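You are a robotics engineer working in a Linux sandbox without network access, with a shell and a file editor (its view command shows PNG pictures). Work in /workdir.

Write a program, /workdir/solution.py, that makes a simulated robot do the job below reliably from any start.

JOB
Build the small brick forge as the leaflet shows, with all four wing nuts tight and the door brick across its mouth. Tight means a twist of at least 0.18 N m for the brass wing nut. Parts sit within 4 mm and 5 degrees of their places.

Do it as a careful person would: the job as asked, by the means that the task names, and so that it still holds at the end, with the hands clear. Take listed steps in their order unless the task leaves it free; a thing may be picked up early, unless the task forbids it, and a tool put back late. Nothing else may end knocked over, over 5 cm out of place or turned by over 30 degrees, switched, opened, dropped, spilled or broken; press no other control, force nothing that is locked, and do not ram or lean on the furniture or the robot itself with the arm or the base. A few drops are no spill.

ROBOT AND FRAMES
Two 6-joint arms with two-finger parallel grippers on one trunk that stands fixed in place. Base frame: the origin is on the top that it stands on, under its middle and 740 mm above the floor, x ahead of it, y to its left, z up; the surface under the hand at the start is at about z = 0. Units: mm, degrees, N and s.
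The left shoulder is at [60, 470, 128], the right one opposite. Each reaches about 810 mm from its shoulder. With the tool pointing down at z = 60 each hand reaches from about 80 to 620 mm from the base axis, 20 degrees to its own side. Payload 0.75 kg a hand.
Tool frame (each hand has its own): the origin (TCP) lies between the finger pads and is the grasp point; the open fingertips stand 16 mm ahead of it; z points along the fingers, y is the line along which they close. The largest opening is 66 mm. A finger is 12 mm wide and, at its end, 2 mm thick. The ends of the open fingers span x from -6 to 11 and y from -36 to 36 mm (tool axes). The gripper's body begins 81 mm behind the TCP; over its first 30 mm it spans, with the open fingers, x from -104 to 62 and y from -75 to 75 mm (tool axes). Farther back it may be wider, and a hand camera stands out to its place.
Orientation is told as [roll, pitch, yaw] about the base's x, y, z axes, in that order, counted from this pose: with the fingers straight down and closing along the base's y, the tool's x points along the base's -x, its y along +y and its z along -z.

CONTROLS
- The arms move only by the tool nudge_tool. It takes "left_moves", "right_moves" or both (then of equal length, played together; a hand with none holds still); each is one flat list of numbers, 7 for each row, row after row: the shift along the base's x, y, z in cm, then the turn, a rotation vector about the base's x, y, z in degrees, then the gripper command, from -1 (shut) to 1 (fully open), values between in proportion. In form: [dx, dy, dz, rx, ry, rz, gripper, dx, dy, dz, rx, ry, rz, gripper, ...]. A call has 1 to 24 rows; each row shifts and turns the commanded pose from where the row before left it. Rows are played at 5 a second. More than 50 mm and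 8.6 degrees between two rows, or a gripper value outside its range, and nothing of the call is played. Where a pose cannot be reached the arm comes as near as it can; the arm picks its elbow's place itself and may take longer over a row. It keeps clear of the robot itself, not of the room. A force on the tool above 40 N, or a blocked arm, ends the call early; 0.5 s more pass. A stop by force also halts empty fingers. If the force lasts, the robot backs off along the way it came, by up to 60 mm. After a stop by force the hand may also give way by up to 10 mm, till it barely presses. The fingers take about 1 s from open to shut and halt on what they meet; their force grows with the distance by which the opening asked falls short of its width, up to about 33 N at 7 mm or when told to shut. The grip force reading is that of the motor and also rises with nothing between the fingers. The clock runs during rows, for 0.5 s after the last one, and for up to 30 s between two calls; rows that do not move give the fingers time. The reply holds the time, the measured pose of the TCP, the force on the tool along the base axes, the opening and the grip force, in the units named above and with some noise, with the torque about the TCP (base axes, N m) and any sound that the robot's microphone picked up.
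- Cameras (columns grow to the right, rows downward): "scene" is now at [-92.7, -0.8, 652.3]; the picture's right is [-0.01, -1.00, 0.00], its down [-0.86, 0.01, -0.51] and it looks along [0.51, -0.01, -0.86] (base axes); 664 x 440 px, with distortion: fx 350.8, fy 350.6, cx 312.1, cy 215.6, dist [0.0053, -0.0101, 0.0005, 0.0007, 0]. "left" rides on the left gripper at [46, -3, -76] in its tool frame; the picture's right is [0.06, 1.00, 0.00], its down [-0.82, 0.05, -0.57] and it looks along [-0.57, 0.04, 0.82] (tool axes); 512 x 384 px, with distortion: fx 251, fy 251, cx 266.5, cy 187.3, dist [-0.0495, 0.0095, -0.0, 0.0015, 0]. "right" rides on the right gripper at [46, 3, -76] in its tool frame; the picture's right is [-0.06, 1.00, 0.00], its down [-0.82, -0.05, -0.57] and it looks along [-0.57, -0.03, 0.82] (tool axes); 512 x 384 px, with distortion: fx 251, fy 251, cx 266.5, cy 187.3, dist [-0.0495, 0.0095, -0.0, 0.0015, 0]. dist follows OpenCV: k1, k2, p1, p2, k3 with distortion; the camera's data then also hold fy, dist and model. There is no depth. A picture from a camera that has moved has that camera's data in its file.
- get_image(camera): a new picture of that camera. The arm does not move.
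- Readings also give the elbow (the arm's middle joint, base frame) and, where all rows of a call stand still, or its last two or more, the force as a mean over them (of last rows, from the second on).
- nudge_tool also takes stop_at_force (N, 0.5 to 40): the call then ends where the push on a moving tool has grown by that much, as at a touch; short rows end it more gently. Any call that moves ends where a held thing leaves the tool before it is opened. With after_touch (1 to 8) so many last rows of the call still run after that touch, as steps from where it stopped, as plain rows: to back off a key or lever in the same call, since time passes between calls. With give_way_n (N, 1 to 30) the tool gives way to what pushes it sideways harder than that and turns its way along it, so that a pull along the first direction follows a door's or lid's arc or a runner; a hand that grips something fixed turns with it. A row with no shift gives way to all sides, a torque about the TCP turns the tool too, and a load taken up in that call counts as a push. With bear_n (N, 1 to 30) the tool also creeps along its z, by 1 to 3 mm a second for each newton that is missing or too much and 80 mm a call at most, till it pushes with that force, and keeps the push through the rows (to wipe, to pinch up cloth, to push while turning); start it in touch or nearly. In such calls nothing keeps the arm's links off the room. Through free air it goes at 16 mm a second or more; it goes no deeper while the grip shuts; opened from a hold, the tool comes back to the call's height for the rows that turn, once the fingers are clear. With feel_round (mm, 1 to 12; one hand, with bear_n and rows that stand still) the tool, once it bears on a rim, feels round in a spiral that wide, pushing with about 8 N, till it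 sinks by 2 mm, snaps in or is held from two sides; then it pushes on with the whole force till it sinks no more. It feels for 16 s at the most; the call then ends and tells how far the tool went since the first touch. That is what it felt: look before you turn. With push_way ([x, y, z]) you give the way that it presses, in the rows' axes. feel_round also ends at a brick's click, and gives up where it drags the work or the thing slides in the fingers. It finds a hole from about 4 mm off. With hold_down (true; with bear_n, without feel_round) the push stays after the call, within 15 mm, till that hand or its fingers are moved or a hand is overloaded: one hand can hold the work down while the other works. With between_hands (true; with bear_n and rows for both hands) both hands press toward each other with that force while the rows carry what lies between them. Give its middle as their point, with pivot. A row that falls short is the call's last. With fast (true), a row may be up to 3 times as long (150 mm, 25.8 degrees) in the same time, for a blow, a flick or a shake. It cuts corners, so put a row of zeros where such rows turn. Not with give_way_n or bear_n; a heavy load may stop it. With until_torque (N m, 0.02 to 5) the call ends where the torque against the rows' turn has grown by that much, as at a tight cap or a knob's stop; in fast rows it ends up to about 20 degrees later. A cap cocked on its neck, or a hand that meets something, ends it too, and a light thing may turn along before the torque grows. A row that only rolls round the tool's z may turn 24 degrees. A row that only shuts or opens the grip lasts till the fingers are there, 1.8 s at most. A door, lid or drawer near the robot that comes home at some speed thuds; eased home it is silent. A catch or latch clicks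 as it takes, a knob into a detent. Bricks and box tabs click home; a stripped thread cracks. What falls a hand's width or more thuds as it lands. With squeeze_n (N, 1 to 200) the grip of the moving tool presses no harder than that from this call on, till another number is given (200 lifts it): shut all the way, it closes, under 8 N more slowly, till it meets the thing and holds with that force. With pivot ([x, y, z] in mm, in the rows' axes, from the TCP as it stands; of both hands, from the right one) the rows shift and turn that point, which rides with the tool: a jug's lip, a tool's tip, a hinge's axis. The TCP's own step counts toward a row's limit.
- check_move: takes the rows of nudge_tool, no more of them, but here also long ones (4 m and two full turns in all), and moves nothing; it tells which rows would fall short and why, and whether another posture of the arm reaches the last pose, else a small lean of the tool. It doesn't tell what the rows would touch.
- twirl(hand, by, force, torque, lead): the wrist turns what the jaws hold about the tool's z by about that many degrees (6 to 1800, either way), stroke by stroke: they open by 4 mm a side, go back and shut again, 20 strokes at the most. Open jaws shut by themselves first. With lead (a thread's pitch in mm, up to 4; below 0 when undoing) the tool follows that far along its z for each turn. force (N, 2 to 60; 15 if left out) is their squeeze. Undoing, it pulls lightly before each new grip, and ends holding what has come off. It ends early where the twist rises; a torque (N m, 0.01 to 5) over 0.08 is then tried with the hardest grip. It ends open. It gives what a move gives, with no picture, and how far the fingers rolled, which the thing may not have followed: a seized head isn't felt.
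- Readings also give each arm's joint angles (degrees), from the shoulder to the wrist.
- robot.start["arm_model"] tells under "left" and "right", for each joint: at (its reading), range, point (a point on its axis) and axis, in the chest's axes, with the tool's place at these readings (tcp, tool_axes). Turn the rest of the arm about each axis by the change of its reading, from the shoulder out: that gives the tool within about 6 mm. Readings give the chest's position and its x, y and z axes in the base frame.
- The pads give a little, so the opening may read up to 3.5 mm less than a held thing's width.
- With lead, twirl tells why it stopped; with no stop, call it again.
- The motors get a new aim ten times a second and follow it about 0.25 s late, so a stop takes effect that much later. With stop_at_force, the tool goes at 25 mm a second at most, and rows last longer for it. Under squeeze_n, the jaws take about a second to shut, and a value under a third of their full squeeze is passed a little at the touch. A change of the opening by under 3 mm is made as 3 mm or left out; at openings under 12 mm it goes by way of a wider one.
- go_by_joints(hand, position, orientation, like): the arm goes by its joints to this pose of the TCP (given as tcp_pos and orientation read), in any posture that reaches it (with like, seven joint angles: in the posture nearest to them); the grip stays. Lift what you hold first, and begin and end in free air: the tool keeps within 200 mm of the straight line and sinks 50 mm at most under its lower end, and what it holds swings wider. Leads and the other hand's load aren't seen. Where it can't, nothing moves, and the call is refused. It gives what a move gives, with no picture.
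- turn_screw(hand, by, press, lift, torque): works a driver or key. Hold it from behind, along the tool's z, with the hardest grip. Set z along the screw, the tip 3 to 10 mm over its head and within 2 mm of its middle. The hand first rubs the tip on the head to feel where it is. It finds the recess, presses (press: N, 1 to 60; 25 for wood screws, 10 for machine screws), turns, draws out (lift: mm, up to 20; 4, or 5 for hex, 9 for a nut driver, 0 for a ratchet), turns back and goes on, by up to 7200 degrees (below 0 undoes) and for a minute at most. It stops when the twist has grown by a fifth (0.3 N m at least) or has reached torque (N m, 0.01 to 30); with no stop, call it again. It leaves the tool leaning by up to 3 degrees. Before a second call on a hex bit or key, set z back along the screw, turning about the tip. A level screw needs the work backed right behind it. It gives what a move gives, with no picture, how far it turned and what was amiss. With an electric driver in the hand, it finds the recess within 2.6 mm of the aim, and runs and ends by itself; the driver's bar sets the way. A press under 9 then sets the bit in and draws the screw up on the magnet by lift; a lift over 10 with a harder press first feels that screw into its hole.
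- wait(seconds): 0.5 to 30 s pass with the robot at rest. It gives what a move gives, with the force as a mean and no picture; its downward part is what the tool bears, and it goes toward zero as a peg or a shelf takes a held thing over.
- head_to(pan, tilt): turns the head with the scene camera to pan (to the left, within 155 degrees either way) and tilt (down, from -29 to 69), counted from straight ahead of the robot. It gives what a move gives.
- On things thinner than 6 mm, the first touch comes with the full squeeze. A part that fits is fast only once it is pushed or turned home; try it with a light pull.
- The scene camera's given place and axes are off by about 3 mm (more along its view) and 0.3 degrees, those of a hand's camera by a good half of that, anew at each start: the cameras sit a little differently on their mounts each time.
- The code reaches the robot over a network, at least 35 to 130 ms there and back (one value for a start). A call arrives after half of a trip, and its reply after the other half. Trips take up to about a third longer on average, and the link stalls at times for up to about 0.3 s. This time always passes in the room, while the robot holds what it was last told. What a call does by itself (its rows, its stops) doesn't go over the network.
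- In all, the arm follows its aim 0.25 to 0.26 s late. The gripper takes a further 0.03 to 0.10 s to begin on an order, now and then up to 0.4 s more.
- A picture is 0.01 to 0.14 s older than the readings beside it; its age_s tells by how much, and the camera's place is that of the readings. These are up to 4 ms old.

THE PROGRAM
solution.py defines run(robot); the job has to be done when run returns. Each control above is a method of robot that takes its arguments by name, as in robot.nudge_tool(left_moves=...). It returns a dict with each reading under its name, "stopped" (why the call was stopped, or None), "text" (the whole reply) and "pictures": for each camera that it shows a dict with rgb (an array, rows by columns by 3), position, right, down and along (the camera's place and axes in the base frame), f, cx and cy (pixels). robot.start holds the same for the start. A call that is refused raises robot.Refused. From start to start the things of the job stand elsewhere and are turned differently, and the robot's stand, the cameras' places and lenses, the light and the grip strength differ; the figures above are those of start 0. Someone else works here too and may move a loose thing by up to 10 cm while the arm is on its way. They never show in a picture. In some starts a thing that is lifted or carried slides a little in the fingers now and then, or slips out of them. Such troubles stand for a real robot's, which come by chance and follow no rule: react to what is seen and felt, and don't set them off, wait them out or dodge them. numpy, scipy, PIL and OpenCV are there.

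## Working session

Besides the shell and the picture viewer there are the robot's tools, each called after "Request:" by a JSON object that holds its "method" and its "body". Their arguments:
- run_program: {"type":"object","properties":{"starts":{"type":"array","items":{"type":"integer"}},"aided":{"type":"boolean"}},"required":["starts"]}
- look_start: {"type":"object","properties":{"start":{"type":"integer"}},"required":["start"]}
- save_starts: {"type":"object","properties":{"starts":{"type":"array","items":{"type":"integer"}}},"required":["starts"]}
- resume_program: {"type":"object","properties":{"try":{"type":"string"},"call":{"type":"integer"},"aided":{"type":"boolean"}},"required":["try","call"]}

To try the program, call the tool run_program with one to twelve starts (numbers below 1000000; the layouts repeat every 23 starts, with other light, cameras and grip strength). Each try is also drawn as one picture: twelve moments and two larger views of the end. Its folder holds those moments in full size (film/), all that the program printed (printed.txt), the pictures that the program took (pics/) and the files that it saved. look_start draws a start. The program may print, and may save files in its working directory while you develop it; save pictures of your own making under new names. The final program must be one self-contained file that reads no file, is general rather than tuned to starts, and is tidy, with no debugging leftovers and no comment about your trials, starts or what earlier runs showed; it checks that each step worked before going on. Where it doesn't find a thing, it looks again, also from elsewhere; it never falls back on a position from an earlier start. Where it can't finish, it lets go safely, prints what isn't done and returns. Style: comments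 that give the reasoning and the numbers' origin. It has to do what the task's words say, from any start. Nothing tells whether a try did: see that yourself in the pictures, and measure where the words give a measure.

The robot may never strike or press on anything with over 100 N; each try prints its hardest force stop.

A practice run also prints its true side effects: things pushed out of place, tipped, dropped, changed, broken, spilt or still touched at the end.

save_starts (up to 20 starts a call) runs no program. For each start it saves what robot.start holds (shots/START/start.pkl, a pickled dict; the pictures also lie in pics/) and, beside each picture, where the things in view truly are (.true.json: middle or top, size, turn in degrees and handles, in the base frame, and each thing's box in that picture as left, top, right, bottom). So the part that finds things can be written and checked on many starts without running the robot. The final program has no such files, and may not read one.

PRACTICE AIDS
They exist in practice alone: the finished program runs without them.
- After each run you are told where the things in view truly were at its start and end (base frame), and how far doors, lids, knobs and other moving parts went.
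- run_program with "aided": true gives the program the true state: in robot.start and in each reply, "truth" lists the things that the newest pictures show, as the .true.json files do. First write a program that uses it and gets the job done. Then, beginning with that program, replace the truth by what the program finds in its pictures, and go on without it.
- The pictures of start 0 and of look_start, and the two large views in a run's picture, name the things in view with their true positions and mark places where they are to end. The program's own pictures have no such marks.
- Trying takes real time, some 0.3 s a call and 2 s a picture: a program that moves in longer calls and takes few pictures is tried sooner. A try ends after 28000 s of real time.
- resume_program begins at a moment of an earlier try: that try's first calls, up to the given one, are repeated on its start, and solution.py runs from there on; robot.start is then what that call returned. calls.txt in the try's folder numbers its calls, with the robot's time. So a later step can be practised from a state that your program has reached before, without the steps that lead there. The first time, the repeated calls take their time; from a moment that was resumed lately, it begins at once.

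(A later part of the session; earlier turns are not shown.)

```bash
cd /workdir; (cd dev; F=1 timeout 500 python3 t_plan.py 3 8 > /workdir/tmp/plan_a.txt 2>&1 &) ; (cd dev; F=1 timeout 500 python3 t_plan.py 2 19 > /workdir/tmp/plan_b.txt 2>&1 &) ; cat src/00_head.py src/20_parts.py src/70_job.py
```

```text
import collections
import functools
import itertools
import math
import types

import cv2
import numpy as np
from numpy.linalg import norm
from scipy.linalg import block_diag
from scipy.spatial.transform import Rotation

# ---------------------------------------------------------------------------
# The parts and their places. Sizes (mm) are measured on the parts, places on the leaflet.
# The forge's frame lies on the table midway between the four rods; x runs from mouth to back.
# ---------------------------------------------------------------------------

FLOOR, ROD_TOP, STRAP_TOP = 38.0, 148.0, 139.0
RODS = [(x, y) for x in (51.0, -51.0) for y in (59.0, -59.0)]


class Kind:
    """A sort of thing: its shape, the colour of its first solid, and the ways it can lie on the table."""

    def __init__(self, name, count, colour, shape, rests, same=()):
        self.name, self.count, self.colour, self.shape = name, count, colour, shape
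        self.rests = rests
        self.upright = rests[0]  # how it is put down for another grip
        self.righted = None  # let go from here, it drops from its side onto its foot
        self.same = [np.eye(4), *same]  # turns that leave it looking and working the same
        first = shape.solids[0]
        picks = first.corners[:: max(1, len(first.corners) // 8)]
        self.core = np.vstack([first.middle + s * (picks - first.middle) for s in (0.35, 0.75)])
        self.marks = []  # further colours that it is known by, each with the points that have it
        self.beyond = np.zeros((0, 3))  # points just past its ends, where its colour must have stopped


def brick(name, count, size, holes=(), bore=0.0, colour="grey"):
    rims = [(x, 0, side * size[2] / 2, bore / 2, side) for x in holes for side in (1, -1)]
    rests = [pose((0, 0, size[2] / 2)), pose((0, 0, size[1] / 2)) @ turn(X, 90)]
    kind = Kind(name, count, colour, Shape([block(*size)], rims), rests, [turn(axis, 180) for axis in (Z, X, Y)])
    tilt = math.atan2(size[1], size[2]) - 12 * DEG  # 12 degrees past its balance
    kind.righted = pose(Z * (1 + (size[1] * math.sin(tilt) + size[2] * math.cos(tilt)) / 2), rot(X * tilt))
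    kind.beyond = np.array([(side * (size[0] / 2 + 0.55 * size[2] + 5), y, 0) for side in (1, -1) for y in (-6, 6)])
    return kind


def wing(side):
    outline = [(5.6, 2.5), (11.6, 4.1), (15.9, 9.9), (16.5, 14.6), (14, 17.6), (10, 16.3), (5.4, 7.2)]
    return Solid(*[[(side * x, y, z) for x, z in outline] for y in (-1.6, 1.6)], step=2.0)


BASE = Kind("base", 1, "red", Shape(
    [box((-115, 84), (-85, 85), (18.5, FLOOR)), box((-135.5, 91.5), (-95, 95), (14, 18.5)),
     box((-119, -115), (-85, 85), (18.5, 46))] + [cone(x, y, (FLOOR, ROD_TOP), (3, 3), 6) for x, y in RODS]),
    [np.eye(4)])
WALL = brick("wall brick", 4, (152, 36, 32), (51, -51), 8)
SHORT = brick("short brick", 2, (78, 36, 32))
ROOF = brick("roof brick", 2, (154, 50, 32), (59, -59), 8)
SOCKET = brick("burner brick", 1, (154, 48, 56), (0,), 23.4)
STRAP = brick("strap", 2, (150, 25, 5), (59, -59), 7.5, "dark")
STRAP.rests = [pose((0, 0, 14.5)), pose((0, 0, 2.5))]  # on the rack's bars, or on the table
STRAP.upright, STRAP.righted = STRAP.rests[1], None
DOOR = Kind("door brick", 1, "red", Shape(
    [box((-55, 55), (-16, 16), (0, 50)), cone(0, 0, (50, 61), (4, 4)), cone(0, 0, (61, 73), (9.4, 9.4))]),
    [np.eye(4), pose((0, 30, 16)) @ turn(X, 90)], [turn(Z, 180)])
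COLLAR = 50.0  # the underside of the burner's collar, from its foot
BURNER = Kind("burner", 1, "grey", Shape(
    [cone(0, 0, zs, radii, sides=24) for zs, radii in (
        ((0, COLLAR), (10.5, 10.5)), ((COLLAR, 57.5), (17.5, 17.5)), ((57.5, 99.5), (10.5, 10.5)), ((99.5, 115.5), (10.5, 19)),
        ((115.5, 127), (19, 19)), ((127, 135), (6, 6)), ((135, 147), (3.7, 3.7)))], seams=(0.0, 99.5, 115.5)),
    [np.eye(4), pose((0, 73, 16.5)) @ turn(X, 88.7)])
BURNER.core = np.array([(0, 0, z) for z in (54, 65, 80, 95, 105)] + [(x, y, 118) for x in (-9, 9) for y in (-9, 9)])
# Standing, its steel mirrors the table; then the brass nipple gives it away.
BURNER.marks = [("brass", np.array([(0, 0, z) for z in (131, 135, 139, 143)]))]
# A wing nut lies on its wings and the rim of its boss, or stands on its boss.
NUT_LYING, NUT_STANDING = pose((0, 7, 8.3)) @ turn(X, 112), np.eye(4)
NUT = Kind("wing nut", 4, "brass", Shape([cone(0, 0, (0, 8.5), (7, 5.9), 9), wing(1), wing(-1)],
                                         [(0, 0, 0, 3.6, -1), (0, 0, 8.5, 3.15, 1)]),
           [NUT_LYING, NUT_STANDING], [turn(Z, 180)])
NUT.upright, NUT.righted = NUT_STANDING, pose((0, 0, 3.2)) @ turn(X, 20)
NUT.core = np.array([(side * x, 0, z) for side in (1, -1) for x, z in ((4, 2), (4, 6), (8, 7), (11, 9), (12, 14), (14, 12))])
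# Things that only have to be avoided: the leaflet, which leans back, and the burner's wooden holder.
LEAFLET = Kind("leaflet", 1, "grey", Shape([shifted(box((0, 3), (-210, 210), (0, 300)), pose((0, 0, 6)) @ turn(Y, 30), 15)]), [np.eye(4)])
HOLDER = Kind("holder", 1, "wood", Shape([box((-35, 35), (-35, 35), (0, 45))], [(0, 0, 45, 12, 1)]), [np.eye(4)])
KINDS = [BASE, LEAFLET, HOLDER, WALL, SHORT, ROOF, STRAP, NUT, SOCKET, BURNER, DOOR]
UNGUIDED = (SHORT, SOCKET, DOOR)  # no rod or hole leads these to their places

# The leaflet's steps 2 to 11, each part with its pose in the forge's frame.
STEPS = (
    [(WALL, flat(0, y, 54, 0)) for y in (59, -59)] + [(SHORT, flat(58, 0, 54, 90))]
    + [(WALL, flat(0, y, 86, 0)) for y in (59, -59)] + [(SHORT, flat(58, 0, 86, 90))]
    + [(ROOF, flat(x, 0, 118, 90)) for x in (51, -51)]
    + [(STRAP, flat(x, 0, 136.5, 90)) for x in (51, -51)]
    + [(NUT, flat(x, y, STRAP_TOP, 0)) for x, y in RODS]
    + [(SOCKET, flat(0, 0, 130, 90)), (BURNER, flat(0, 0, 158 - COLLAR, 0)), (DOOR, flat(-95, 0, FLOOR, 90))]
)
# ---------------------------------------------------------------------------
# Moving the hands through free air, and keeping track of where things are.
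# ---------------------------------------------------------------------------

# How a part may sit in the fingers, in the tool's axes: the pads fix it across, but not along them.
IN_HAND = spread((1.5, 0.7, 1.5), (1.0, 2.5, 1.0))
CARRIED = spread((1.0, 0.1, 1.0), (0.3, 1.5, 0.3))
TWISTED = spread(0, (1.5, 0, 2.5))  # a nut held by its wing tips can also turn askew
SLID = spread((6, 1.5, 6), (3, 14, 3))  # about the pads
SWUNG = spread((2.5, 0.7, 2.5), (7, 12, 10))  # the door's knob is a ball, which can turn any way


class Scout:
    def __init__(self, robot):
        self.robot = robot
        self.world = World(robot)
        self.plan = Planner(self.world)
        self.attempt = None  # the arm that is at work, and the pose that it makes for
        self.vanished = False  # whether a thing has gone from its place since the last survey

    def travel(self, arm, T, opening=None):
        """Takes a hand through free air to a pose."""
        goal = arm.reach(T)
        if goal is None:
            raise Trouble(f"the {arm.side} arm does not reach that far")
        if opening is not None:
            arm.opening = opening
        arm.follow(self.plan.path(arm, goal, arm.width if arm.load else max(arm.width, arm.opening)), 30 if arm.load else 42)

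    def park(self, arm):
        side = np.sign(arm.shoulder[1])
        T = grip_at((230, 540 * side, 270), 180 + 25 * side, 0, 0)
        if gap(arm.T, T)[0] > 40 and not arm.load:
            self.travel(arm, T)

    def make_way(self, arm):
        for other in self.world.arms:
            if other is not arm:
                self.park(other)

    def rise(self, arm, height):
        """Straight up by a height, or as much of it as the arm can."""
        heights = [h for h in np.linspace(height, 0, 9) if arm.reach(raised(arm.T, h)) is not None]
        if heights and heights[0] > 1:
            arm.follow(arm.line(raised(arm.T, heights[0])), 14)

    def lift_clear(self, arm, least):
        """Straight up till the hand and its load are free of rods, holder and neighbours."""
        obstacles, load = self.plan.obstacles(), arm.load and (arm.load.shape, arm.load.local)
        free = (h for h in range(least, 160, 8)
                if self.plan.room(arm, arm.angles_for(raised(arm.T, h)), arm.width, obstacles, 8, load) > 7)
        self.rise(arm, next(free, least))

    def missing(self):
        return [kind for kind in KINDS if len(self.world.known(kind)) < kind.count]

    def blends_in(self, load):
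        """Over the base, whose colour it has, the door's edges are fainter than those of its shadow."""
        return load.kind is DOOR and norm(load.T[:2, 3] - self.world.base.T[:2, 3]) < 150

    def look(self, arm):
        """A picture from a hand. What it holds may have slid, and is then sought more widely."""
        world, load = self.world, arm.load
        if load and not self.blends_in(load):
            world.loosen(load, CARRIED + (load.kind is NUT) * TWISTED)
        picture = world.look(arm.side)
        if world.known(BASE) and norm(arm.T[:2, 3] - world.base.T[:2, 3]) < 130:
            world.follow_forge(picture, [(4, 2)])
        if load and picture.supports.get(load, 0) < 0.55:
            about_pads = lever(10 * Z - load.local[:3, 3])
            world.loosen(load, about_pads @ (SWUNG if load.kind is DOOR else SLID) @ about_pads.T)
            picture.supports.update(world.fit(picture, [load]))
        self.review(picture)
        return picture

    def review(self, picture):
        for thing in self.world.known():
            if thing.doubts and thing in picture.supports and thing.parent is None and thing is not self.world.base:
                self.refind(picture, thing)
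        if NUT in self.missing():
            self.world.spot_nuts(picture)

    def refind(self, picture, thing):
        """Looks for a thing near where it was: someone may have moved it by 10 cm. If it is not
        found but its colour is still there, it stays in the map as something to keep clear of."""
        world, kind, was = self.world, thing.kind, thing.T
        world.lose(thing)
        if world.detect(picture, [kind], was[:3, 3], 120 + kind.shape.radius, usual=False):
            return
        if world.tint(picture, kind, inv(picture.eye.T) @ was) > 0.5:
            world.set_down(thing, was, 3, 4)
        else:
            self.vanished = True

    def glance(self):
        """A picture from the head, to notice what has been moved."""
        self.review(self.world.look("scene"))
        if self.vanished or self.world.base.doubts:
            self.survey()

    def survey(self):
        """Three pictures from the head, with the arms out of the way. Clear finds go first, so that
        they can account for their pixels before the doubtful ones are weighed."""
        world, pictures = self.world, []
        for arm in world.arms:
            self.park(arm)
        for pan in (28, -28, 0):
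            self.robot.head_to(pan=pan, tilt=55)
            pictures.insert(0, world.look("scene"))
            if world.base.doubts:
                world.follow_forge(pictures[0], [(8, 3), (25, 8), (50, 15), (70, 25)])
            for thing in world.known():
                if thing.doubts and thing.parent is None and thing is not world.base:
                    world.lose(thing)
        # The holder's wood differs little from the table's, so it needs less merit.
        for kinds, least, usual in (([BASE, LEAFLET], 0.5, True), (KINDS, 0.75, True), (KINDS, 0.75, True),
                                    (KINDS, 0.62, False), ([HOLDER], 0.38, True)):
            for picture in pictures:
                world.recall(picture)
                world.detect(picture, [kind for kind in kinds if kind is not NUT], usual=usual, least=least)
        for picture in pictures:
            world.recall(picture)
            world.spot_nuts(picture)
        self.vanished = False

    def view(self, arm, point, height):
        """Shows a hand's camera a point from about a height over it."""
        for rise, lean, aside in itertools.product((0, 50), (0, -15, 15, -30, 30), (150, -150, 90, -90, 30, -30)):
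            T = grip_at(point, heading_of(point - arm.shoulder) + aside, lean, 0)
            camera = T @ self.world.eyes[arm.side].local
            # The fingers hide the lower half of the picture, so the point is put above its middle.
            sight = unit(camera[:3, 2] - 0.3 * camera[:3, 1])
            T = pose(point + sight * (height + rise + 76) / sight[2] - camera[:3, 3]) @ T
            q = arm.reach(T)
            if q is not None and self.plan.strain(q) < 1 and self.plan.room(arm, q, OPEN, self.plan.obstacles(), 35) >= 35:
                self.make_way(arm)
                self.travel(arm, T, OPEN)
                return self.look(arm)
        return None

    def view_by_either(self, point, *heights):
        """Like view, by the nearer hand that can."""
        arms = sorted(self.world.arms, key=lambda arm: norm(arm.shoulder - point))
        return next(filter(None, (self.view(arm, point, height) for height in heights for arm in arms)), None)

    def calibrate(self):
        """Each hand looks at its side of the table, which tells its errors before it comes near anything."""
        for arm in self.world.arms:
            side = np.sign(arm.shoulder[1])
            for x, y in ((280, 330), (420, 200), (260, 110)):
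                picture = self.view(arm, np.array([x, side * y, 0.0]), 215)
                if picture:
                    self.world.detect(picture, [kind for kind in self.missing() if kind is not NUT], least=0.7)

    def loose(self, kind):
        return [thing for thing in self.world.known(kind) if not thing.built_in]

    def look_for(self, point, kinds, usual=True):
        """Looks at a point of the table with a hand. Every look spots missing nuts by itself."""
        picture = self.view_by_either(point, 170)
        if picture:
            self.world.detect(picture, [kind for kind in kinds if kind is not NUT], usual=usual, least=0.7 if usual else 0.6)

    def seek(self, kind):
        """Looks for a missing part: from the head, then with the hands over the whole table."""
        self.survey()
        places = [np.array([x, y, 0.0]) for x in (120, 330, 540) for y in range(-600, 601, 200)]
        # What the head cannot see lies behind other things, most of all behind the forge.
        places.sort(key=lambda p: norm(p - self.world.base.T[:3, 3] - 170 * X) if self.world.known(BASE) else 0)
        for point in places:
            if self.loose(kind):
                return
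            self.look_for(point, [kind], usual=False)
        if not self.loose(kind):
            raise Missing(f"no loose {kind.name} is to be seen")

    def inspect(self, thing):
        """Has a hand look closely at a part of which only the place is known."""
        kind, was, spot = thing.kind, thing.T, thing.T[:3, 3] * [1, 1, 0]
        picture = self.view_by_either(spot, *((60, 140) if kind is NUT else (150,)))
        self.world.lose(thing)
        if picture and self.world.detect(picture, [kind], spot, 20 + 1.2 * kind.shape.radius, usual=False):
            return
        if not self.search_forge(thing, was):
            if picture:
                self.world.spot_nuts(picture)
            raise Trouble(f"the {kind.name} is not where it was seen")

    def search_forge(self, thing, was):
        """Looks on the forge, from more and more sides, for a part that was lost near it. Returns whether it is there."""
        world, middle = self.world, self.world.base.T[:2, 3]
        if thing.kind is NUT or norm(was[:2, 3] - middle) > 140 + thing.shape.radius:
            return False
        for arm in world.arms:
            self.park(arm)
        pictures = [world.freeze(world.look("scene"))]
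        for spot, arm in itertools.product((was[:2, 3], middle - 90 * world.base.T[:2, 0]), world.arms):
            picture = self.view(arm, np.r_[spot, 90], 180)
            if picture:
                pictures.append(world.freeze(picture))
                if len(pictures) > 2 and world.find_fallen(pictures, thing, was):
                    return True
        return False
```

```bash
cd /workdir; cat src/75_hands.py
```

```text
# ---------------------------------------------------------------------------
# Taking parts, putting them in place, and screwing the wing nuts on.
# ---------------------------------------------------------------------------

PITCH = 1.25  # of the rods' thread, in mm a turn
# N m at the wrist. The job asks for 0.18 at the nut, and the wrist's own friction takes up to 0.1.
TIGHT = 0.42
# The last joint's angle at the end of a stroke; the fork then stands this far ahead of the wings' line.
STROKE_END, FORK_LEAD = 90.0, 39.0


class Hands(Scout):
    def verify(self, arm, thing, planned):
        """Looks at a part that is about to be taken, which has to be near where the plan had it."""
        self.world.loosen(thing, spread(1, 1) * ON_TABLE ** 2)
        picture = self.look(arm)
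        if thing.local is not None and picture.supports.get(thing, 0) < 0.5:
            on_forge = thing.parent is self.world.base
            self.world.lose(thing)
            if not self.world.detect(picture, [thing.kind], planned[:3, 3], 120 + thing.shape.radius, usual=False):
                self.vanished = True
                if on_forge and self.search_forge(thing, planned):
                    raise Trouble(f"the {thing.kind.name} has shifted on the forge")
        if thing.local is not None:
            thing.local = thing.local @ min(thing.kind.same, key=lambda same: gap(planned, thing.T @ same)[1])
        if thing.local is None or max(gap(planned, thing.T)) > 14:
            raise Trouble(f"the {thing.kind.name} is not where it was")

    def grasp(self, thing, stop):
        """Looks at a part from over it, goes down round it and shuts the fingers."""
        arm, grip, world = stop.arm, stop.grip, self.world
        self.make_way(arm)
        self.attempt, planned = (arm, stop.tool), thing.T
        # The burner topples at a touch, so the first look is from over its top. Small things get a closer one.
        first, *closer = {BURNER: (95, 45), NUT: (HOVER, 22), STRAP: (HOVER, 22), DOOR: (HOVER, 22)}.get(thing.kind, (HOVER,))
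        hover = next(T for h in (first, first - 15, HOVER - 15) for T in [raised(stop.tool, h)]
                     if arm.reach(T) is not None or h == HOVER - 15)
        self.travel(arm, hover, stop.opening)
        self.verify(arm, thing, planned)
        for height in closer:
            arm.follow(arm.line(raised(thing.T @ grip.tool, height)), 14)
            self.verify(arm, thing, planned)
        if not self.plan.take_hold(arm, thing.kind, thing.T, grip, self.plan.obstacles(thing)):
            raise Trouble(f"no room for this grip on the {thing.kind.name}")
        tool = thing.T @ grip.tool
        fine = thing.kind in (NUT, STRAP)
        clear = 10 if fine else 30
        arm.follow(arm.line(raised(tool, clear)), 14)
        arm.settle(raised(tool, clear), (1.5, 1.5, 4, 1.5, 1.5, 1.5), tries=3)
        # Fingertips that go right down to the table would be held by it, so they are lined up just before.
        rest = 4.5 * (move(tool, TIPS)[2] < 6)
        ready = arm.short_of(tool, rest)
        arm.follow(arm.line(raised(ready, 2 - rest / 4)), 10, free=False)
        if arm.miss(ready)[2] < -10:
            raise Trouble(f"the fingers met something over the {thing.kind.name}")
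        off = arm.settle(ready, (0.9, 0.9, 0.9 + rest / 6, 1, 1, 1) if fine else (1.5, 1.5, 1.5, 1, 1, 1), 12 * Z, tries=5)
        if rest and off < 3:
            arm.dip(0.5 - arm.miss(tool)[2], 6)
        if off > 3 or arm.miss(tool)[2] < -5:
            raise Trouble(f"the fingers do not get down round the {thing.kind.name}")
        held = inv(arm.T) @ thing.T
        # The grip is full at 7 mm short. Stopping there lets a nut that turns drop rather than wedge on a finger.
        arm.set_opening(grip.width - 8.5 if is_lying(thing.kind, thing.T) and thing.kind is NUT else 0)
        if not -4.5 < arm.width - grip.width < 2.5:
            width = arm.width
            world.loosen(thing, spread(8, 10) * ON_TABLE ** 2)
            arm.set_opening(stop.opening)
            raise Trouble(f"the fingers closed to {width:.1f} mm on the {thing.kind.name}")
        # The pads centre the part and square it up; along them it stays where it was.
        shift = twist_between(inv(grip.tool), held) * [1, 0, 1, 0, 1, 0]
        world.set(thing, arm.T @ twisted(inv(grip.tool), shift), IN_HAND, arm)
        arm.load, arm.grip = thing, grip

    def shove(self, thing, push):
        """Pushes a part along the table. Where it ends is left to a new look."""
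        arm, planned = push.arm, thing.T
        self.make_way(arm)
        self.attempt = arm, push.tool
        self.travel(arm, raised(push.tool, 40), 0)
        self.look(arm)  # the shut fingers may hide a small part, so only one that is seen to have gone counts
        if thing.local is None or gap(planned, thing.T)[0] > 14:
            raise Trouble(f"the {thing.kind.name} is not where it was")
        tool = pose((thing.T[:3, 3] - planned[:3, 3]) * [1, 1, 0]) @ push.tool
        arm.follow(arm.line(raised(tool, 5)), 10, free=False)
        arm.settle(raised(tool, 3), (2, 2, 1, 2, 2, 2), TIPS, tries=4)
        arm.dip(-arm.miss(tool, TIPS)[2], 6)
        self.world.set_down(thing, push.outcome, 20, 20)
        thing.sketchy = True
        arm.follow(arm.line(pose(push.stroke) @ tool), 6, free=False)
        arm.follow(arm.line(pose(-8 * unit(push.stroke) + 8 * Z) @ arm.T), 10, free=False)
        self.rise(arm, 40)

    def check_load(self, arm):
        """Looks at what a hand holds, and returns the picture."""
        if arm.is_empty():
            raise Trouble(f"the {arm.load.kind.name} has left the fingers")
        picture = self.look(arm)
        if picture.supports.get(arm.load, 0) < 0.4:
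            raise Trouble(f"the {arm.load.kind.name} does not show in the fingers")
        return picture

    def check_forge(self, picture):
        """The forge has to show where it is thought to be."""
        supports = [picture.supports[thing] for thing in self.world.forge() if thing in picture.supports]
        if supports and max(supports) < 0.5:
            self.world.base.doubts += 1
            raise Trouble("the forge is not where it was")

    def place(self, goal, stop):
        """Brings the part in a hand to a goal and lets go."""
        arm, world, plan = stop.arm, self.world, self.plan
        thing, kind = arm.load, arm.load.kind
        frame = Node(local=np.eye(4)) if not goal.final else world.known(SOCKET)[0] if kind is BURNER else world.base
        local = inv(frame.T) @ goal.T

        def tool(height):
            return raised(frame.T @ local, height) @ inv(thing.local)

        self.make_way(arm)
        self.attempt = arm, stop.tool
        if goal.gate:
            self.travel(arm, plan.entry(kind, goal, tool(0)))
            if goal.final:
                self.check_forge(self.check_load(arm))
            elif kind is not NUT:
                self.look(arm)
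            stop = plan.set_in(arm, kind, goal._replace(T=frame.T @ local), plan.as_held(arm).grip, plan.obstacles(thing), 0.1)
            if stop is None:
                raise Trouble(f"the {kind.name} sits badly in the fingers")
            if goal.final and kind is NUT:
                self.start_thread(arm, tool, goal.gate)
                return
            if goal.final:
                self.thread_in(arm, tool, goal.gate)
        arm.follow(arm.line(tool(stop.drop + 2)), 9, free=not goal.final)
        if kind in UNGUIDED and goal.final:
            self.look(arm)
            arm.settle(tool(stop.drop + 2), (0.9, 0.9, 2, 1.5, 1.5, 1), tries=3)
        if arm.miss(tool(stop.drop))[2] > -12:
            arm.dip(-arm.miss(tool(stop.drop - 1))[2])
        if arm.miss(tool(stop.drop))[2] < -6:
            # The rim of a hole that is pressed against its rod can catch. Once let go, the part slides home.
            if not goal.final or kind in UNGUIDED or -arm.miss(tool(0))[2] > min(30, goal.gate - 12):
                raise Trouble(f"the {kind.name} does not go down")
            arm.play([aim_for(arm.q)])
        arm.set_opening(stop.opening)
        arm.load = None
        world.set_down(thing, frame.T @ local, 2, 2, world.base if goal.final else None)
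        if tilt_of(goal.T) > 10:  # it has dropped onto its foot, or lies on its side; a finger may be under it
            if kind is not NUT:
                arm.follow(arm.line(arm.T @ pose(-30 * Z)), 10)
            thing.sketchy = True
        self.rise(arm, 45)

    def thread_in(self, arm, tool, gate):
        """Lines a part up just over its rods or its gap, and lowers it the first few mm."""
        def ready():
            return arm.short_of(tool(gate), 4)
        thing = arm.load
        snug = {SHORT: 0.8, SOCKET: 0.6, DOOR: 1.0}.get(thing.kind, 0.45)
        slack = (snug, snug, 1.5, 0.7, 0.7, snug * (8 if thing.kind is BURNER else 0.8))
        for _ in range(8):
            arm.follow(arm.line(ready()), 10)
            self.check_load(arm)
            foot = move(thing.local, Z * thing.shape.low[2])
            arm.settle(ready(), slack, foot)
            arm.dip(11 - arm.miss(ready(), foot)[2], 6)
            if arm.miss(tool(gate), foot)[2] > 2.5:
                return
            self.check_load(arm)
            arm.dip(-5, 6)
        raise Trouble(f"the {thing.kind.name} does not go in")

    def start_thread(self, arm, tool, gate):
        """Sets a nut on its rod and turns it, lightly pressed, till it holds against a pull. Then lets go."""
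        def turned(angle, height):
            return about(tool(0) @ nut.local, -angle) @ tool(height)

        def reached(angle):
            return arm.reach(turned(angle, gate + 4)) is not None
        nut = arm.load
        # Each new try begins where the last one ended, as far round as the arm can follow.
        ahead, back = (list(itertools.takewhile(reached, way * np.arange(0, 181, 15))) for way in (1, -1))
        first = min(0, max(ahead, default=0) - FIRST_TURN)
        starts = [a for a in dict.fromkeys(ahead + back) if (a - first) % FIRST_TURN == 0 and a + FIRST_TURN in ahead + back]
        for angle in itertools.islice(itertools.cycle(starts), 6):
            arm.follow(arm.arc(tool(0) @ nut.local, arm.short_of(turned(angle, gate), 3)), 12)
            self.check_load(arm)
            if is_askew(arm):
                raise Trouble("the wing nut has turned askew in the fingers")
            foot, ready = nut.local[:3, 3], arm.short_of(turned(angle, gate), 3)
            arm.settle(ready, (0.5, 0.5, 1.5, 1, 1, 4), foot)
            arm.dip(7 - arm.miss(ready, foot)[2], 6)
            arm.follow([arm.angles_for(turned(angle + a, gate - 3.5)) for a in np.linspace(0, FIRST_TURN, 7)[1:]], 20, free=False)
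            low = move(arm.T, foot)[2]
            arm.dip(-7, 6)
            if move(arm.T, foot)[2] - low < 2.5 and arm.width > 25:
                on_rod = raised(tool(0) @ nut.local, gate - 1)
                self.world.set(nut, flat(*on_rod[:3, 3], yaw_of(arm.T @ nut.local)), spread(0.5, (1, 1, 5)), self.world.base)
                nut.built_in, arm.load, arm.opening = True, None, PAST_WINGS
                arm.play([aim_for(arm.q)], rests=2)
                self.rise(arm, 25)
                return
        raise Trouble("the wing nut's thread does not take")

    def screw_down(self, nut):
        """Turns a nut that has taken the thread till it is seated and tight."""
        arm, R = self.plan.fork(nut)
        self.make_way(arm)
        self.attempt = arm, pose((*nut.T[:2, 3], ROD_TOP))
        tight, stiff, low = False, False, 0
        for _ in range(18):
            over = raised(astride(nut.T[:3, 3], R), 28)
            if norm(arm.miss(over)[:3]) > 25:
                self.travel(arm, arm.tool_at(self.fork_angles(arm, nut, over)), PAST_WINGS)
            else:
                arm.opening = PAST_WINGS
                arm.follow([np.r_[arm.angles_for(over)[:5], arm.q[5]]], 14)
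            left = self.height_of(arm, nut)
            if tight and left < 3:
                return
            # A long stroke with shut fingers can drag the forge, so the fork goes on till it feels the seat.
            low = low + 1 if left < 2 else 0
            if stiff or low % 4 == 3:
                tight, stiff = self.tighten(arm, nut, R), False
            else:
                tight, stiff = False, self.run_down(arm, nut, R, int(np.clip(left / (PITCH / 2) + 1, 3, 7)))
        raise Trouble("the wing nut does not get tight")

    def height_of(self, arm, nut):
        """Looks at a nut on its rod, and returns how far it still is over the strap."""
        world, was = self.world, nut.local
        for mm, degrees in ((1, 10), (3, 50), (3, 50)):
            world.set(nut, world.base.T @ was, spread((0.4, 0.4, mm), (0.5, 0.5, degrees)), world.base)
            picture = self.look(arm)
            self.check_forge(picture)
            if picture.supports.get(nut, 0) > 0.55:
                return nut.local[2, 3] - STRAP_TOP
        if world.tint(picture, NUT, inv(picture.eye.T) @ nut.T) < 0.15:  # no brass there at all
            world.lose(nut)
        raise Trouble("the wing nut does not show on its rod")

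    def fork_angles(self, arm, nut, T):
        """The angles for a pose of the tool, rolled back as far as it can with the wings along the pads."""
        q = np.r_[arm.angles_for(T)[:5], 0]
        q[5] = (yaw_of(inv(arm.tool_at(q)) @ nut.T) + 160) % 180 - 160
        return q

    def run_down(self, arm, nut, R, strokes):
        """Spins a nut down by half turns: the fingers, a little apart, push its wings round like a fork.
        Returns whether it has become stiff."""
        trim = np.zeros(3)
        for _ in range(strokes):
            goal = astride(nut.T[:3, 3], R)
            low, high = (self.fork_angles(arm, nut, pose(trim + Z * h) @ goal) for h in (0, 10))
            high[5] = low[5]
            arm.set_aim(aim_for(high))
            arm.opening = FORK
            arm.play([aim_for(low)], rests=2)
            astray = abs(arm.width - FORK) > 3
            stiff = not astray and arm.roll(STROKE_END, pace=36, until_torque=0.15)
            miss = arm.miss(goal, TIPS)[:3]
            pushed = max(0, arm.q[5] - FORK_LEAD - low[5])
            nut.local = raised(nut.local, -PITCH * pushed / 360) @ turn(Z, -pushed)
            arm.opening = PAST_WINGS
            arm.play([aim_for(np.r_[high[:5], arm.q[5] - 5])], rests=2)
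            if stiff or astray or norm(miss) > 6:
                return bool(stiff)
            trim = np.clip(trim + 0.35 * miss, -3, 3)
        return False

    def tighten(self, arm, nut, R):
        """One slow stroke with the fingers shut on the boss. Returns whether the nut has taken the full twist."""
        goal = astride(nut.T[:3, 3], R, 0)
        low, high = (self.fork_angles(arm, nut, raised(goal, h)) for h in (0, 10))
        high[5] = low[5]
        arm.set_aim(aim_for(high))
        arm.opening = 24
        arm.follow([low], 10, free=False)
        arm.settle(arm.tool_at(low), (1.2, 1.2, 3, 2, 2, 8), TIPS, tries=3)
        for _ in range(3):
            if arm.miss(goal, TIPS)[2] < -1.2:
                arm.dip(-arm.miss(goal, TIPS)[2], 6, free=True)
        arm.opening = 8
        arm.play([aim_for(arm.q)], rests=3)

        def gripping():  # the boss is 11 to 14 mm thick, and the wings wedge the fingers apart as they bear
            return 9 < arm.width < 23 and norm(arm.miss(goal, TIPS)[:2]) < 4.5
        tight, before = False, 0
        deep = arm.miss(goal, TIPS)[2] > -2.5  # a finger that rides up on a wing would lever the forge away
        if deep and gripping() and arm.roll(min(low[5] + 200, STROKE_END + 30), pace=20, until_torque=0.2):
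            for _ in range(10):
                if not gripping():
                    break
                if arm.twist > TIGHT or min(arm.twist, before) > 0.9 * TIGHT:
                    arm.call("wait", seconds=0.5)
                    tight = arm.twist > 0.8 * TIGHT
                    if tight:
                        break
                before = arm.twist
                arm.roll(arm.aim[5] + 4)
        pushed = max(0, arm.q[5] - 10 - low[5])
        nut.local = raised(nut.local, -PITCH * pushed / 360) @ turn(Z, -pushed)
        arm.opening = 30
        arm.play([aim_for(arm.q)], rests=2)
        return tight
```

```bash
cd /workdir; cat src/80_steps.py
```

```text
# ---------------------------------------------------------------------------
# The job, step by step.
# ---------------------------------------------------------------------------


def sits_well(thing, place):
    """Whether a part on the forge is near enough to its place. The job allows 4 mm and a picture errs by about 1;
    a part that will not come closer gets more of the 4. One that is guided is either home or stuck well above."""
    allowed = min(3.6, 2 + 0.4 * thing.failures) if thing.kind in UNGUIDED else 4.5
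    angle = min(gap(thing.local @ same, place)[1] for same in thing.kind.same)
    return gap(thing.local, place)[0] < allowed and (angle < 4 or thing.kind is BURNER)


class Job(Hands):
    def __init__(self, robot):
        super().__init__(robot)
        self.parts = {}  # the part that was chosen for each step
        self.done = set()

    def build(self):
        self.survey()
        if not self.world.known(BASE):
            self.seek(BASE)
        self.calibrate()
        if self.missing():  # the strip behind the base is hidden from the head
            self.look_for(self.world.base.T[:3, 3] + 150 * X, self.missing())
        for number in range(len(STEPS)):
            self.step(number)

    def step(self, number):
        """Works at a step, by whatever the state of its part calls for, till it is done."""
        kind, place = STEPS[number]
        trouble, last, patience = None, "it is not in its place", 24
        while patience > 0:
            patience -= 1
            self.attempt = None
            try:
                if trouble:
                    trouble = None
                    self.recover()
                part = self.parts.get(number)
                if part and part.built_in:
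                    if kind is NUT:
                        self.screw_down(part)
                    self.done.add(number)
                    return
                self.advance(number, kind, place)
            except (Trouble, self.robot.Refused) as error:
                trouble = last = error
                # What the robot could not reach once, it will not reach the next time either.
                self.plan.mishaps += [self.attempt] * (0 if not self.attempt else 4 if "reach" in str(error) else 1)
                patience -= 12 * isinstance(error, Missing)  # the whole table is searched twice at the most
        raise Trouble(f"gave up on the {kind.name}: {last}")

    def advance(self, number, kind, place):
        """Finds the part for a step, or brings it one pick and place nearer."""
        world = self.world
        held = [arm.load for arm in world.arms if arm.load]
        if not held:
            self.glance()
            if self.rescue(number):
                return
        if not self.loose(kind):
            self.seek(kind)
        goal = forge_goal(kind, world.base.T @ place)
        if kind is BURNER:  # it goes where the hole has come to lie
            goal.T[:2, 3] = world.known(SOCKET)[0].T[:2, 3]
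        astray = [thing for thing in self.loose(kind) if thing.parent is world.base]  # in the way of any other
        for thing in held or astray or sorted(self.loose(kind), key=lambda t: (self.plan.is_awkward(t), norm(t.T[:2, 3] - goal.T[:2, 3]))):
            if thing.sketchy:
                self.inspect(thing)
                return
            self.parts[number] = thing
            if thing.parent is world.base and sits_well(thing, inv(world.base.T) @ goal.T):
                thing.built_in = True
                return
            if thing.parent is None and self.free_up(thing):
                return
            way = self.plan.touch_up(thing, goal) or self.plan.route(thing, goal)
            if way:
                self.carry(thing, way)
                return
        raise Trouble(f"no way to bring the {kind.name} to its place")

    def to_come(self, first, last=None):
        """The shapes and poses of the parts of these steps, as they will stand in the forge."""
        return [(kind.shape, self.world.base.T @ place) for kind, place in STEPS[first:last]]

    def rescue(self, number):
        """Takes away a part that the growing forge would wall in. Returns whether there was anything to do."""
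        world, plan = self.world, self.plan
        due = {kind: step for step, (kind, _) in enumerate(STEPS)}
        for thing in world.known():
            # A hand spans 112 mm from its axis, so only what lies that near the base can be walled in.
            if (thing.parent or due.get(thing.kind, 0) <= number or number >= due[STRAP]
                    or clearance(thing.shape, thing.T, BASE.shape, world.base.T, 110) >= 110):
                continue
            if thing.sketchy:
                self.inspect(thing)
                return True
            gone = [t for t in world.known() if not t.built_in and due.get(t.kind, len(STEPS)) < due[thing.kind]]
            later = plan.obstacles(thing, *gone) + self.to_come(number, min(due[thing.kind], due[STRAP] + 1))
            if plan.effort(thing.kind, thing.T, later) > 3.5 and (self.free_up(thing) or self.put_aside(thing)):
                return True
        return False

    def put_aside(self, thing, *others):
        """Takes a part away from the forge and from some others. Returns whether there was a way to."""
        if thing.sketchy:
            self.inspect(thing)
            return True
        way = self.plan.aside(thing, [(BERTH, flat(*t.T[:2, 3], 0, 0)) for t in (self.world.base, *others)])
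        if way:
            self.carry(thing, way)
        return bool(way)

    def free_up(self, thing):
        """For a part that can hardly be taken, puts aside a neighbour that is in the way, or else pushes
        the part itself. Returns whether it did."""
        if not self.plan.is_awkward(thing):
            return False
        others = [t for t in self.world.known() if t is not thing and t.parent is None and t.kind not in (BASE, LEAFLET, HOLDER)]
        others = sorted(others, key=lambda t: norm(t.T[:2, 3] - thing.T[:2, 3]))[:4]
        for some in [*itertools.combinations(others, 1), *itertools.combinations(others, 2)]:
            if not self.plan.is_awkward(thing, *some) and self.put_aside(some[0], thing):
                return True
        push = thing.kind is not BURNER and self.plan.shove(thing)  # the burner would topple
        if push:
            self.shove(thing, push)
        return bool(push)

    def carry(self, thing, way):
        """One pick and place."""
        _, pick, end, place = way
        base = self.world.base
        local = inv(base.T) @ end.T
        if thing is not pick.arm.load:
            self.grasp(thing, pick)
            if end.gate:
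                self.lift_clear(pick.arm, 30)
                self.check_load(pick.arm)
        thing.failures += end.final or thing.failures % 3 == 2
        self.place(end._replace(T=base.T @ local) if end.final else end, place)
        if end.final and thing.kind is not NUT:
            self.check_place(pick.arm, thing, local)
            thing.built_in = True

    def check_place(self, arm, thing, local):
        """Looks whether a part that was let go sits in its place. It is first tried there, and only then sought around it."""
        world = self.world
        if thing.kind in UNGUIDED:
            near, wide = spread((1.5, 1.5, 0.4), (0.3, 0.3, 1.5)), spread(6, (4, 4, 6))
        else:  # it can only have stuck on its way down
            near, wide = spread((0.75, 0.75, 0.2), (0.15, 0.15, 0.75)), spread((1, 1, 12), (2.5, 2.5, 1))
        for attempt in range(2):
            world.set(thing, world.base.T @ local, near, world.base)
            picture = self.look(arm) if attempt == 0 else self.view_by_either(thing.T[:3, 3], 90) or self.look(arm)
            support = picture.supports.get(thing, 0)
            if support < 0.55:
                world.set(thing, world.base.T @ local, wide, world.base)
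                if world.fit(picture, [thing]).get(thing, 0) < max(0.55, support + 0.2):
                    continue
            if sits_well(thing, local):
                return
            if attempt:
                raise Trouble("the {} sits {:.1f} mm and {:.1f} degrees off".format(thing.kind.name, *gap(thing.local, local)))
        if support < 0.3:
            world.lose(thing)
            self.vanished = not self.search_forge(thing, world.base.T @ local)
            raise Trouble(f"the {thing.kind.name} does not show in its place")
        world.set(thing, world.base.T @ local, near, world.base)

    def recover(self):
        """Frees the hands after something went wrong, and finds out what they still hold."""
        world = self.world
        for arm in world.arms:
            arm.call("wait", seconds=0.5)
            arm.bend_elbow()
            thing = arm.load
            if thing and arm.is_empty():
                world.set_down(thing, flat(*thing.T[:2, 3], 0, yaw_of(thing.T)) @ thing.kind.upright, 20, 20)
                thing.sketchy, arm.load = True, None
            if not arm.load and arm.width < 24:
                arm.set_opening(30)
            self.lift_clear(arm, 0)
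            if self.vanished:  # it may now stand anywhere near, up to the burner's height
                self.rise(arm, max(0.0, 165 - move(arm.T, TIPS)[2]))
        if world.base.doubts:
            self.survey()

    def finish(self):
        """Puts down what a hand still holds, takes the hands away and tells how things stand."""
        for arm in self.world.arms:
            try:
                if arm.load:
                    way = self.plan.relay(arm.load, [self.plan.as_held(arm)], [], self.plan.obstacles(arm.load))
                    if way:
                        self.place(*way[2:])
                self.lift_clear(arm, 0)
                self.park(arm)
            except (Trouble, self.robot.Refused) as trouble:
                print(f"The {arm.side} hand could not be cleared: {trouble}.")
        left = [STEPS[number][0].name for number in range(len(STEPS)) if number not in self.done]
        print("Not done: " + ", ".join(left) + "." if left else "The forge is built and its wing nuts are tight.")


def run(robot):
    job = Job(robot)
    try:
        job.build()
    except (Trouble, robot.Refused) as trouble:
        print(f"Stopped: {trouble}.")
    job.finish()
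```

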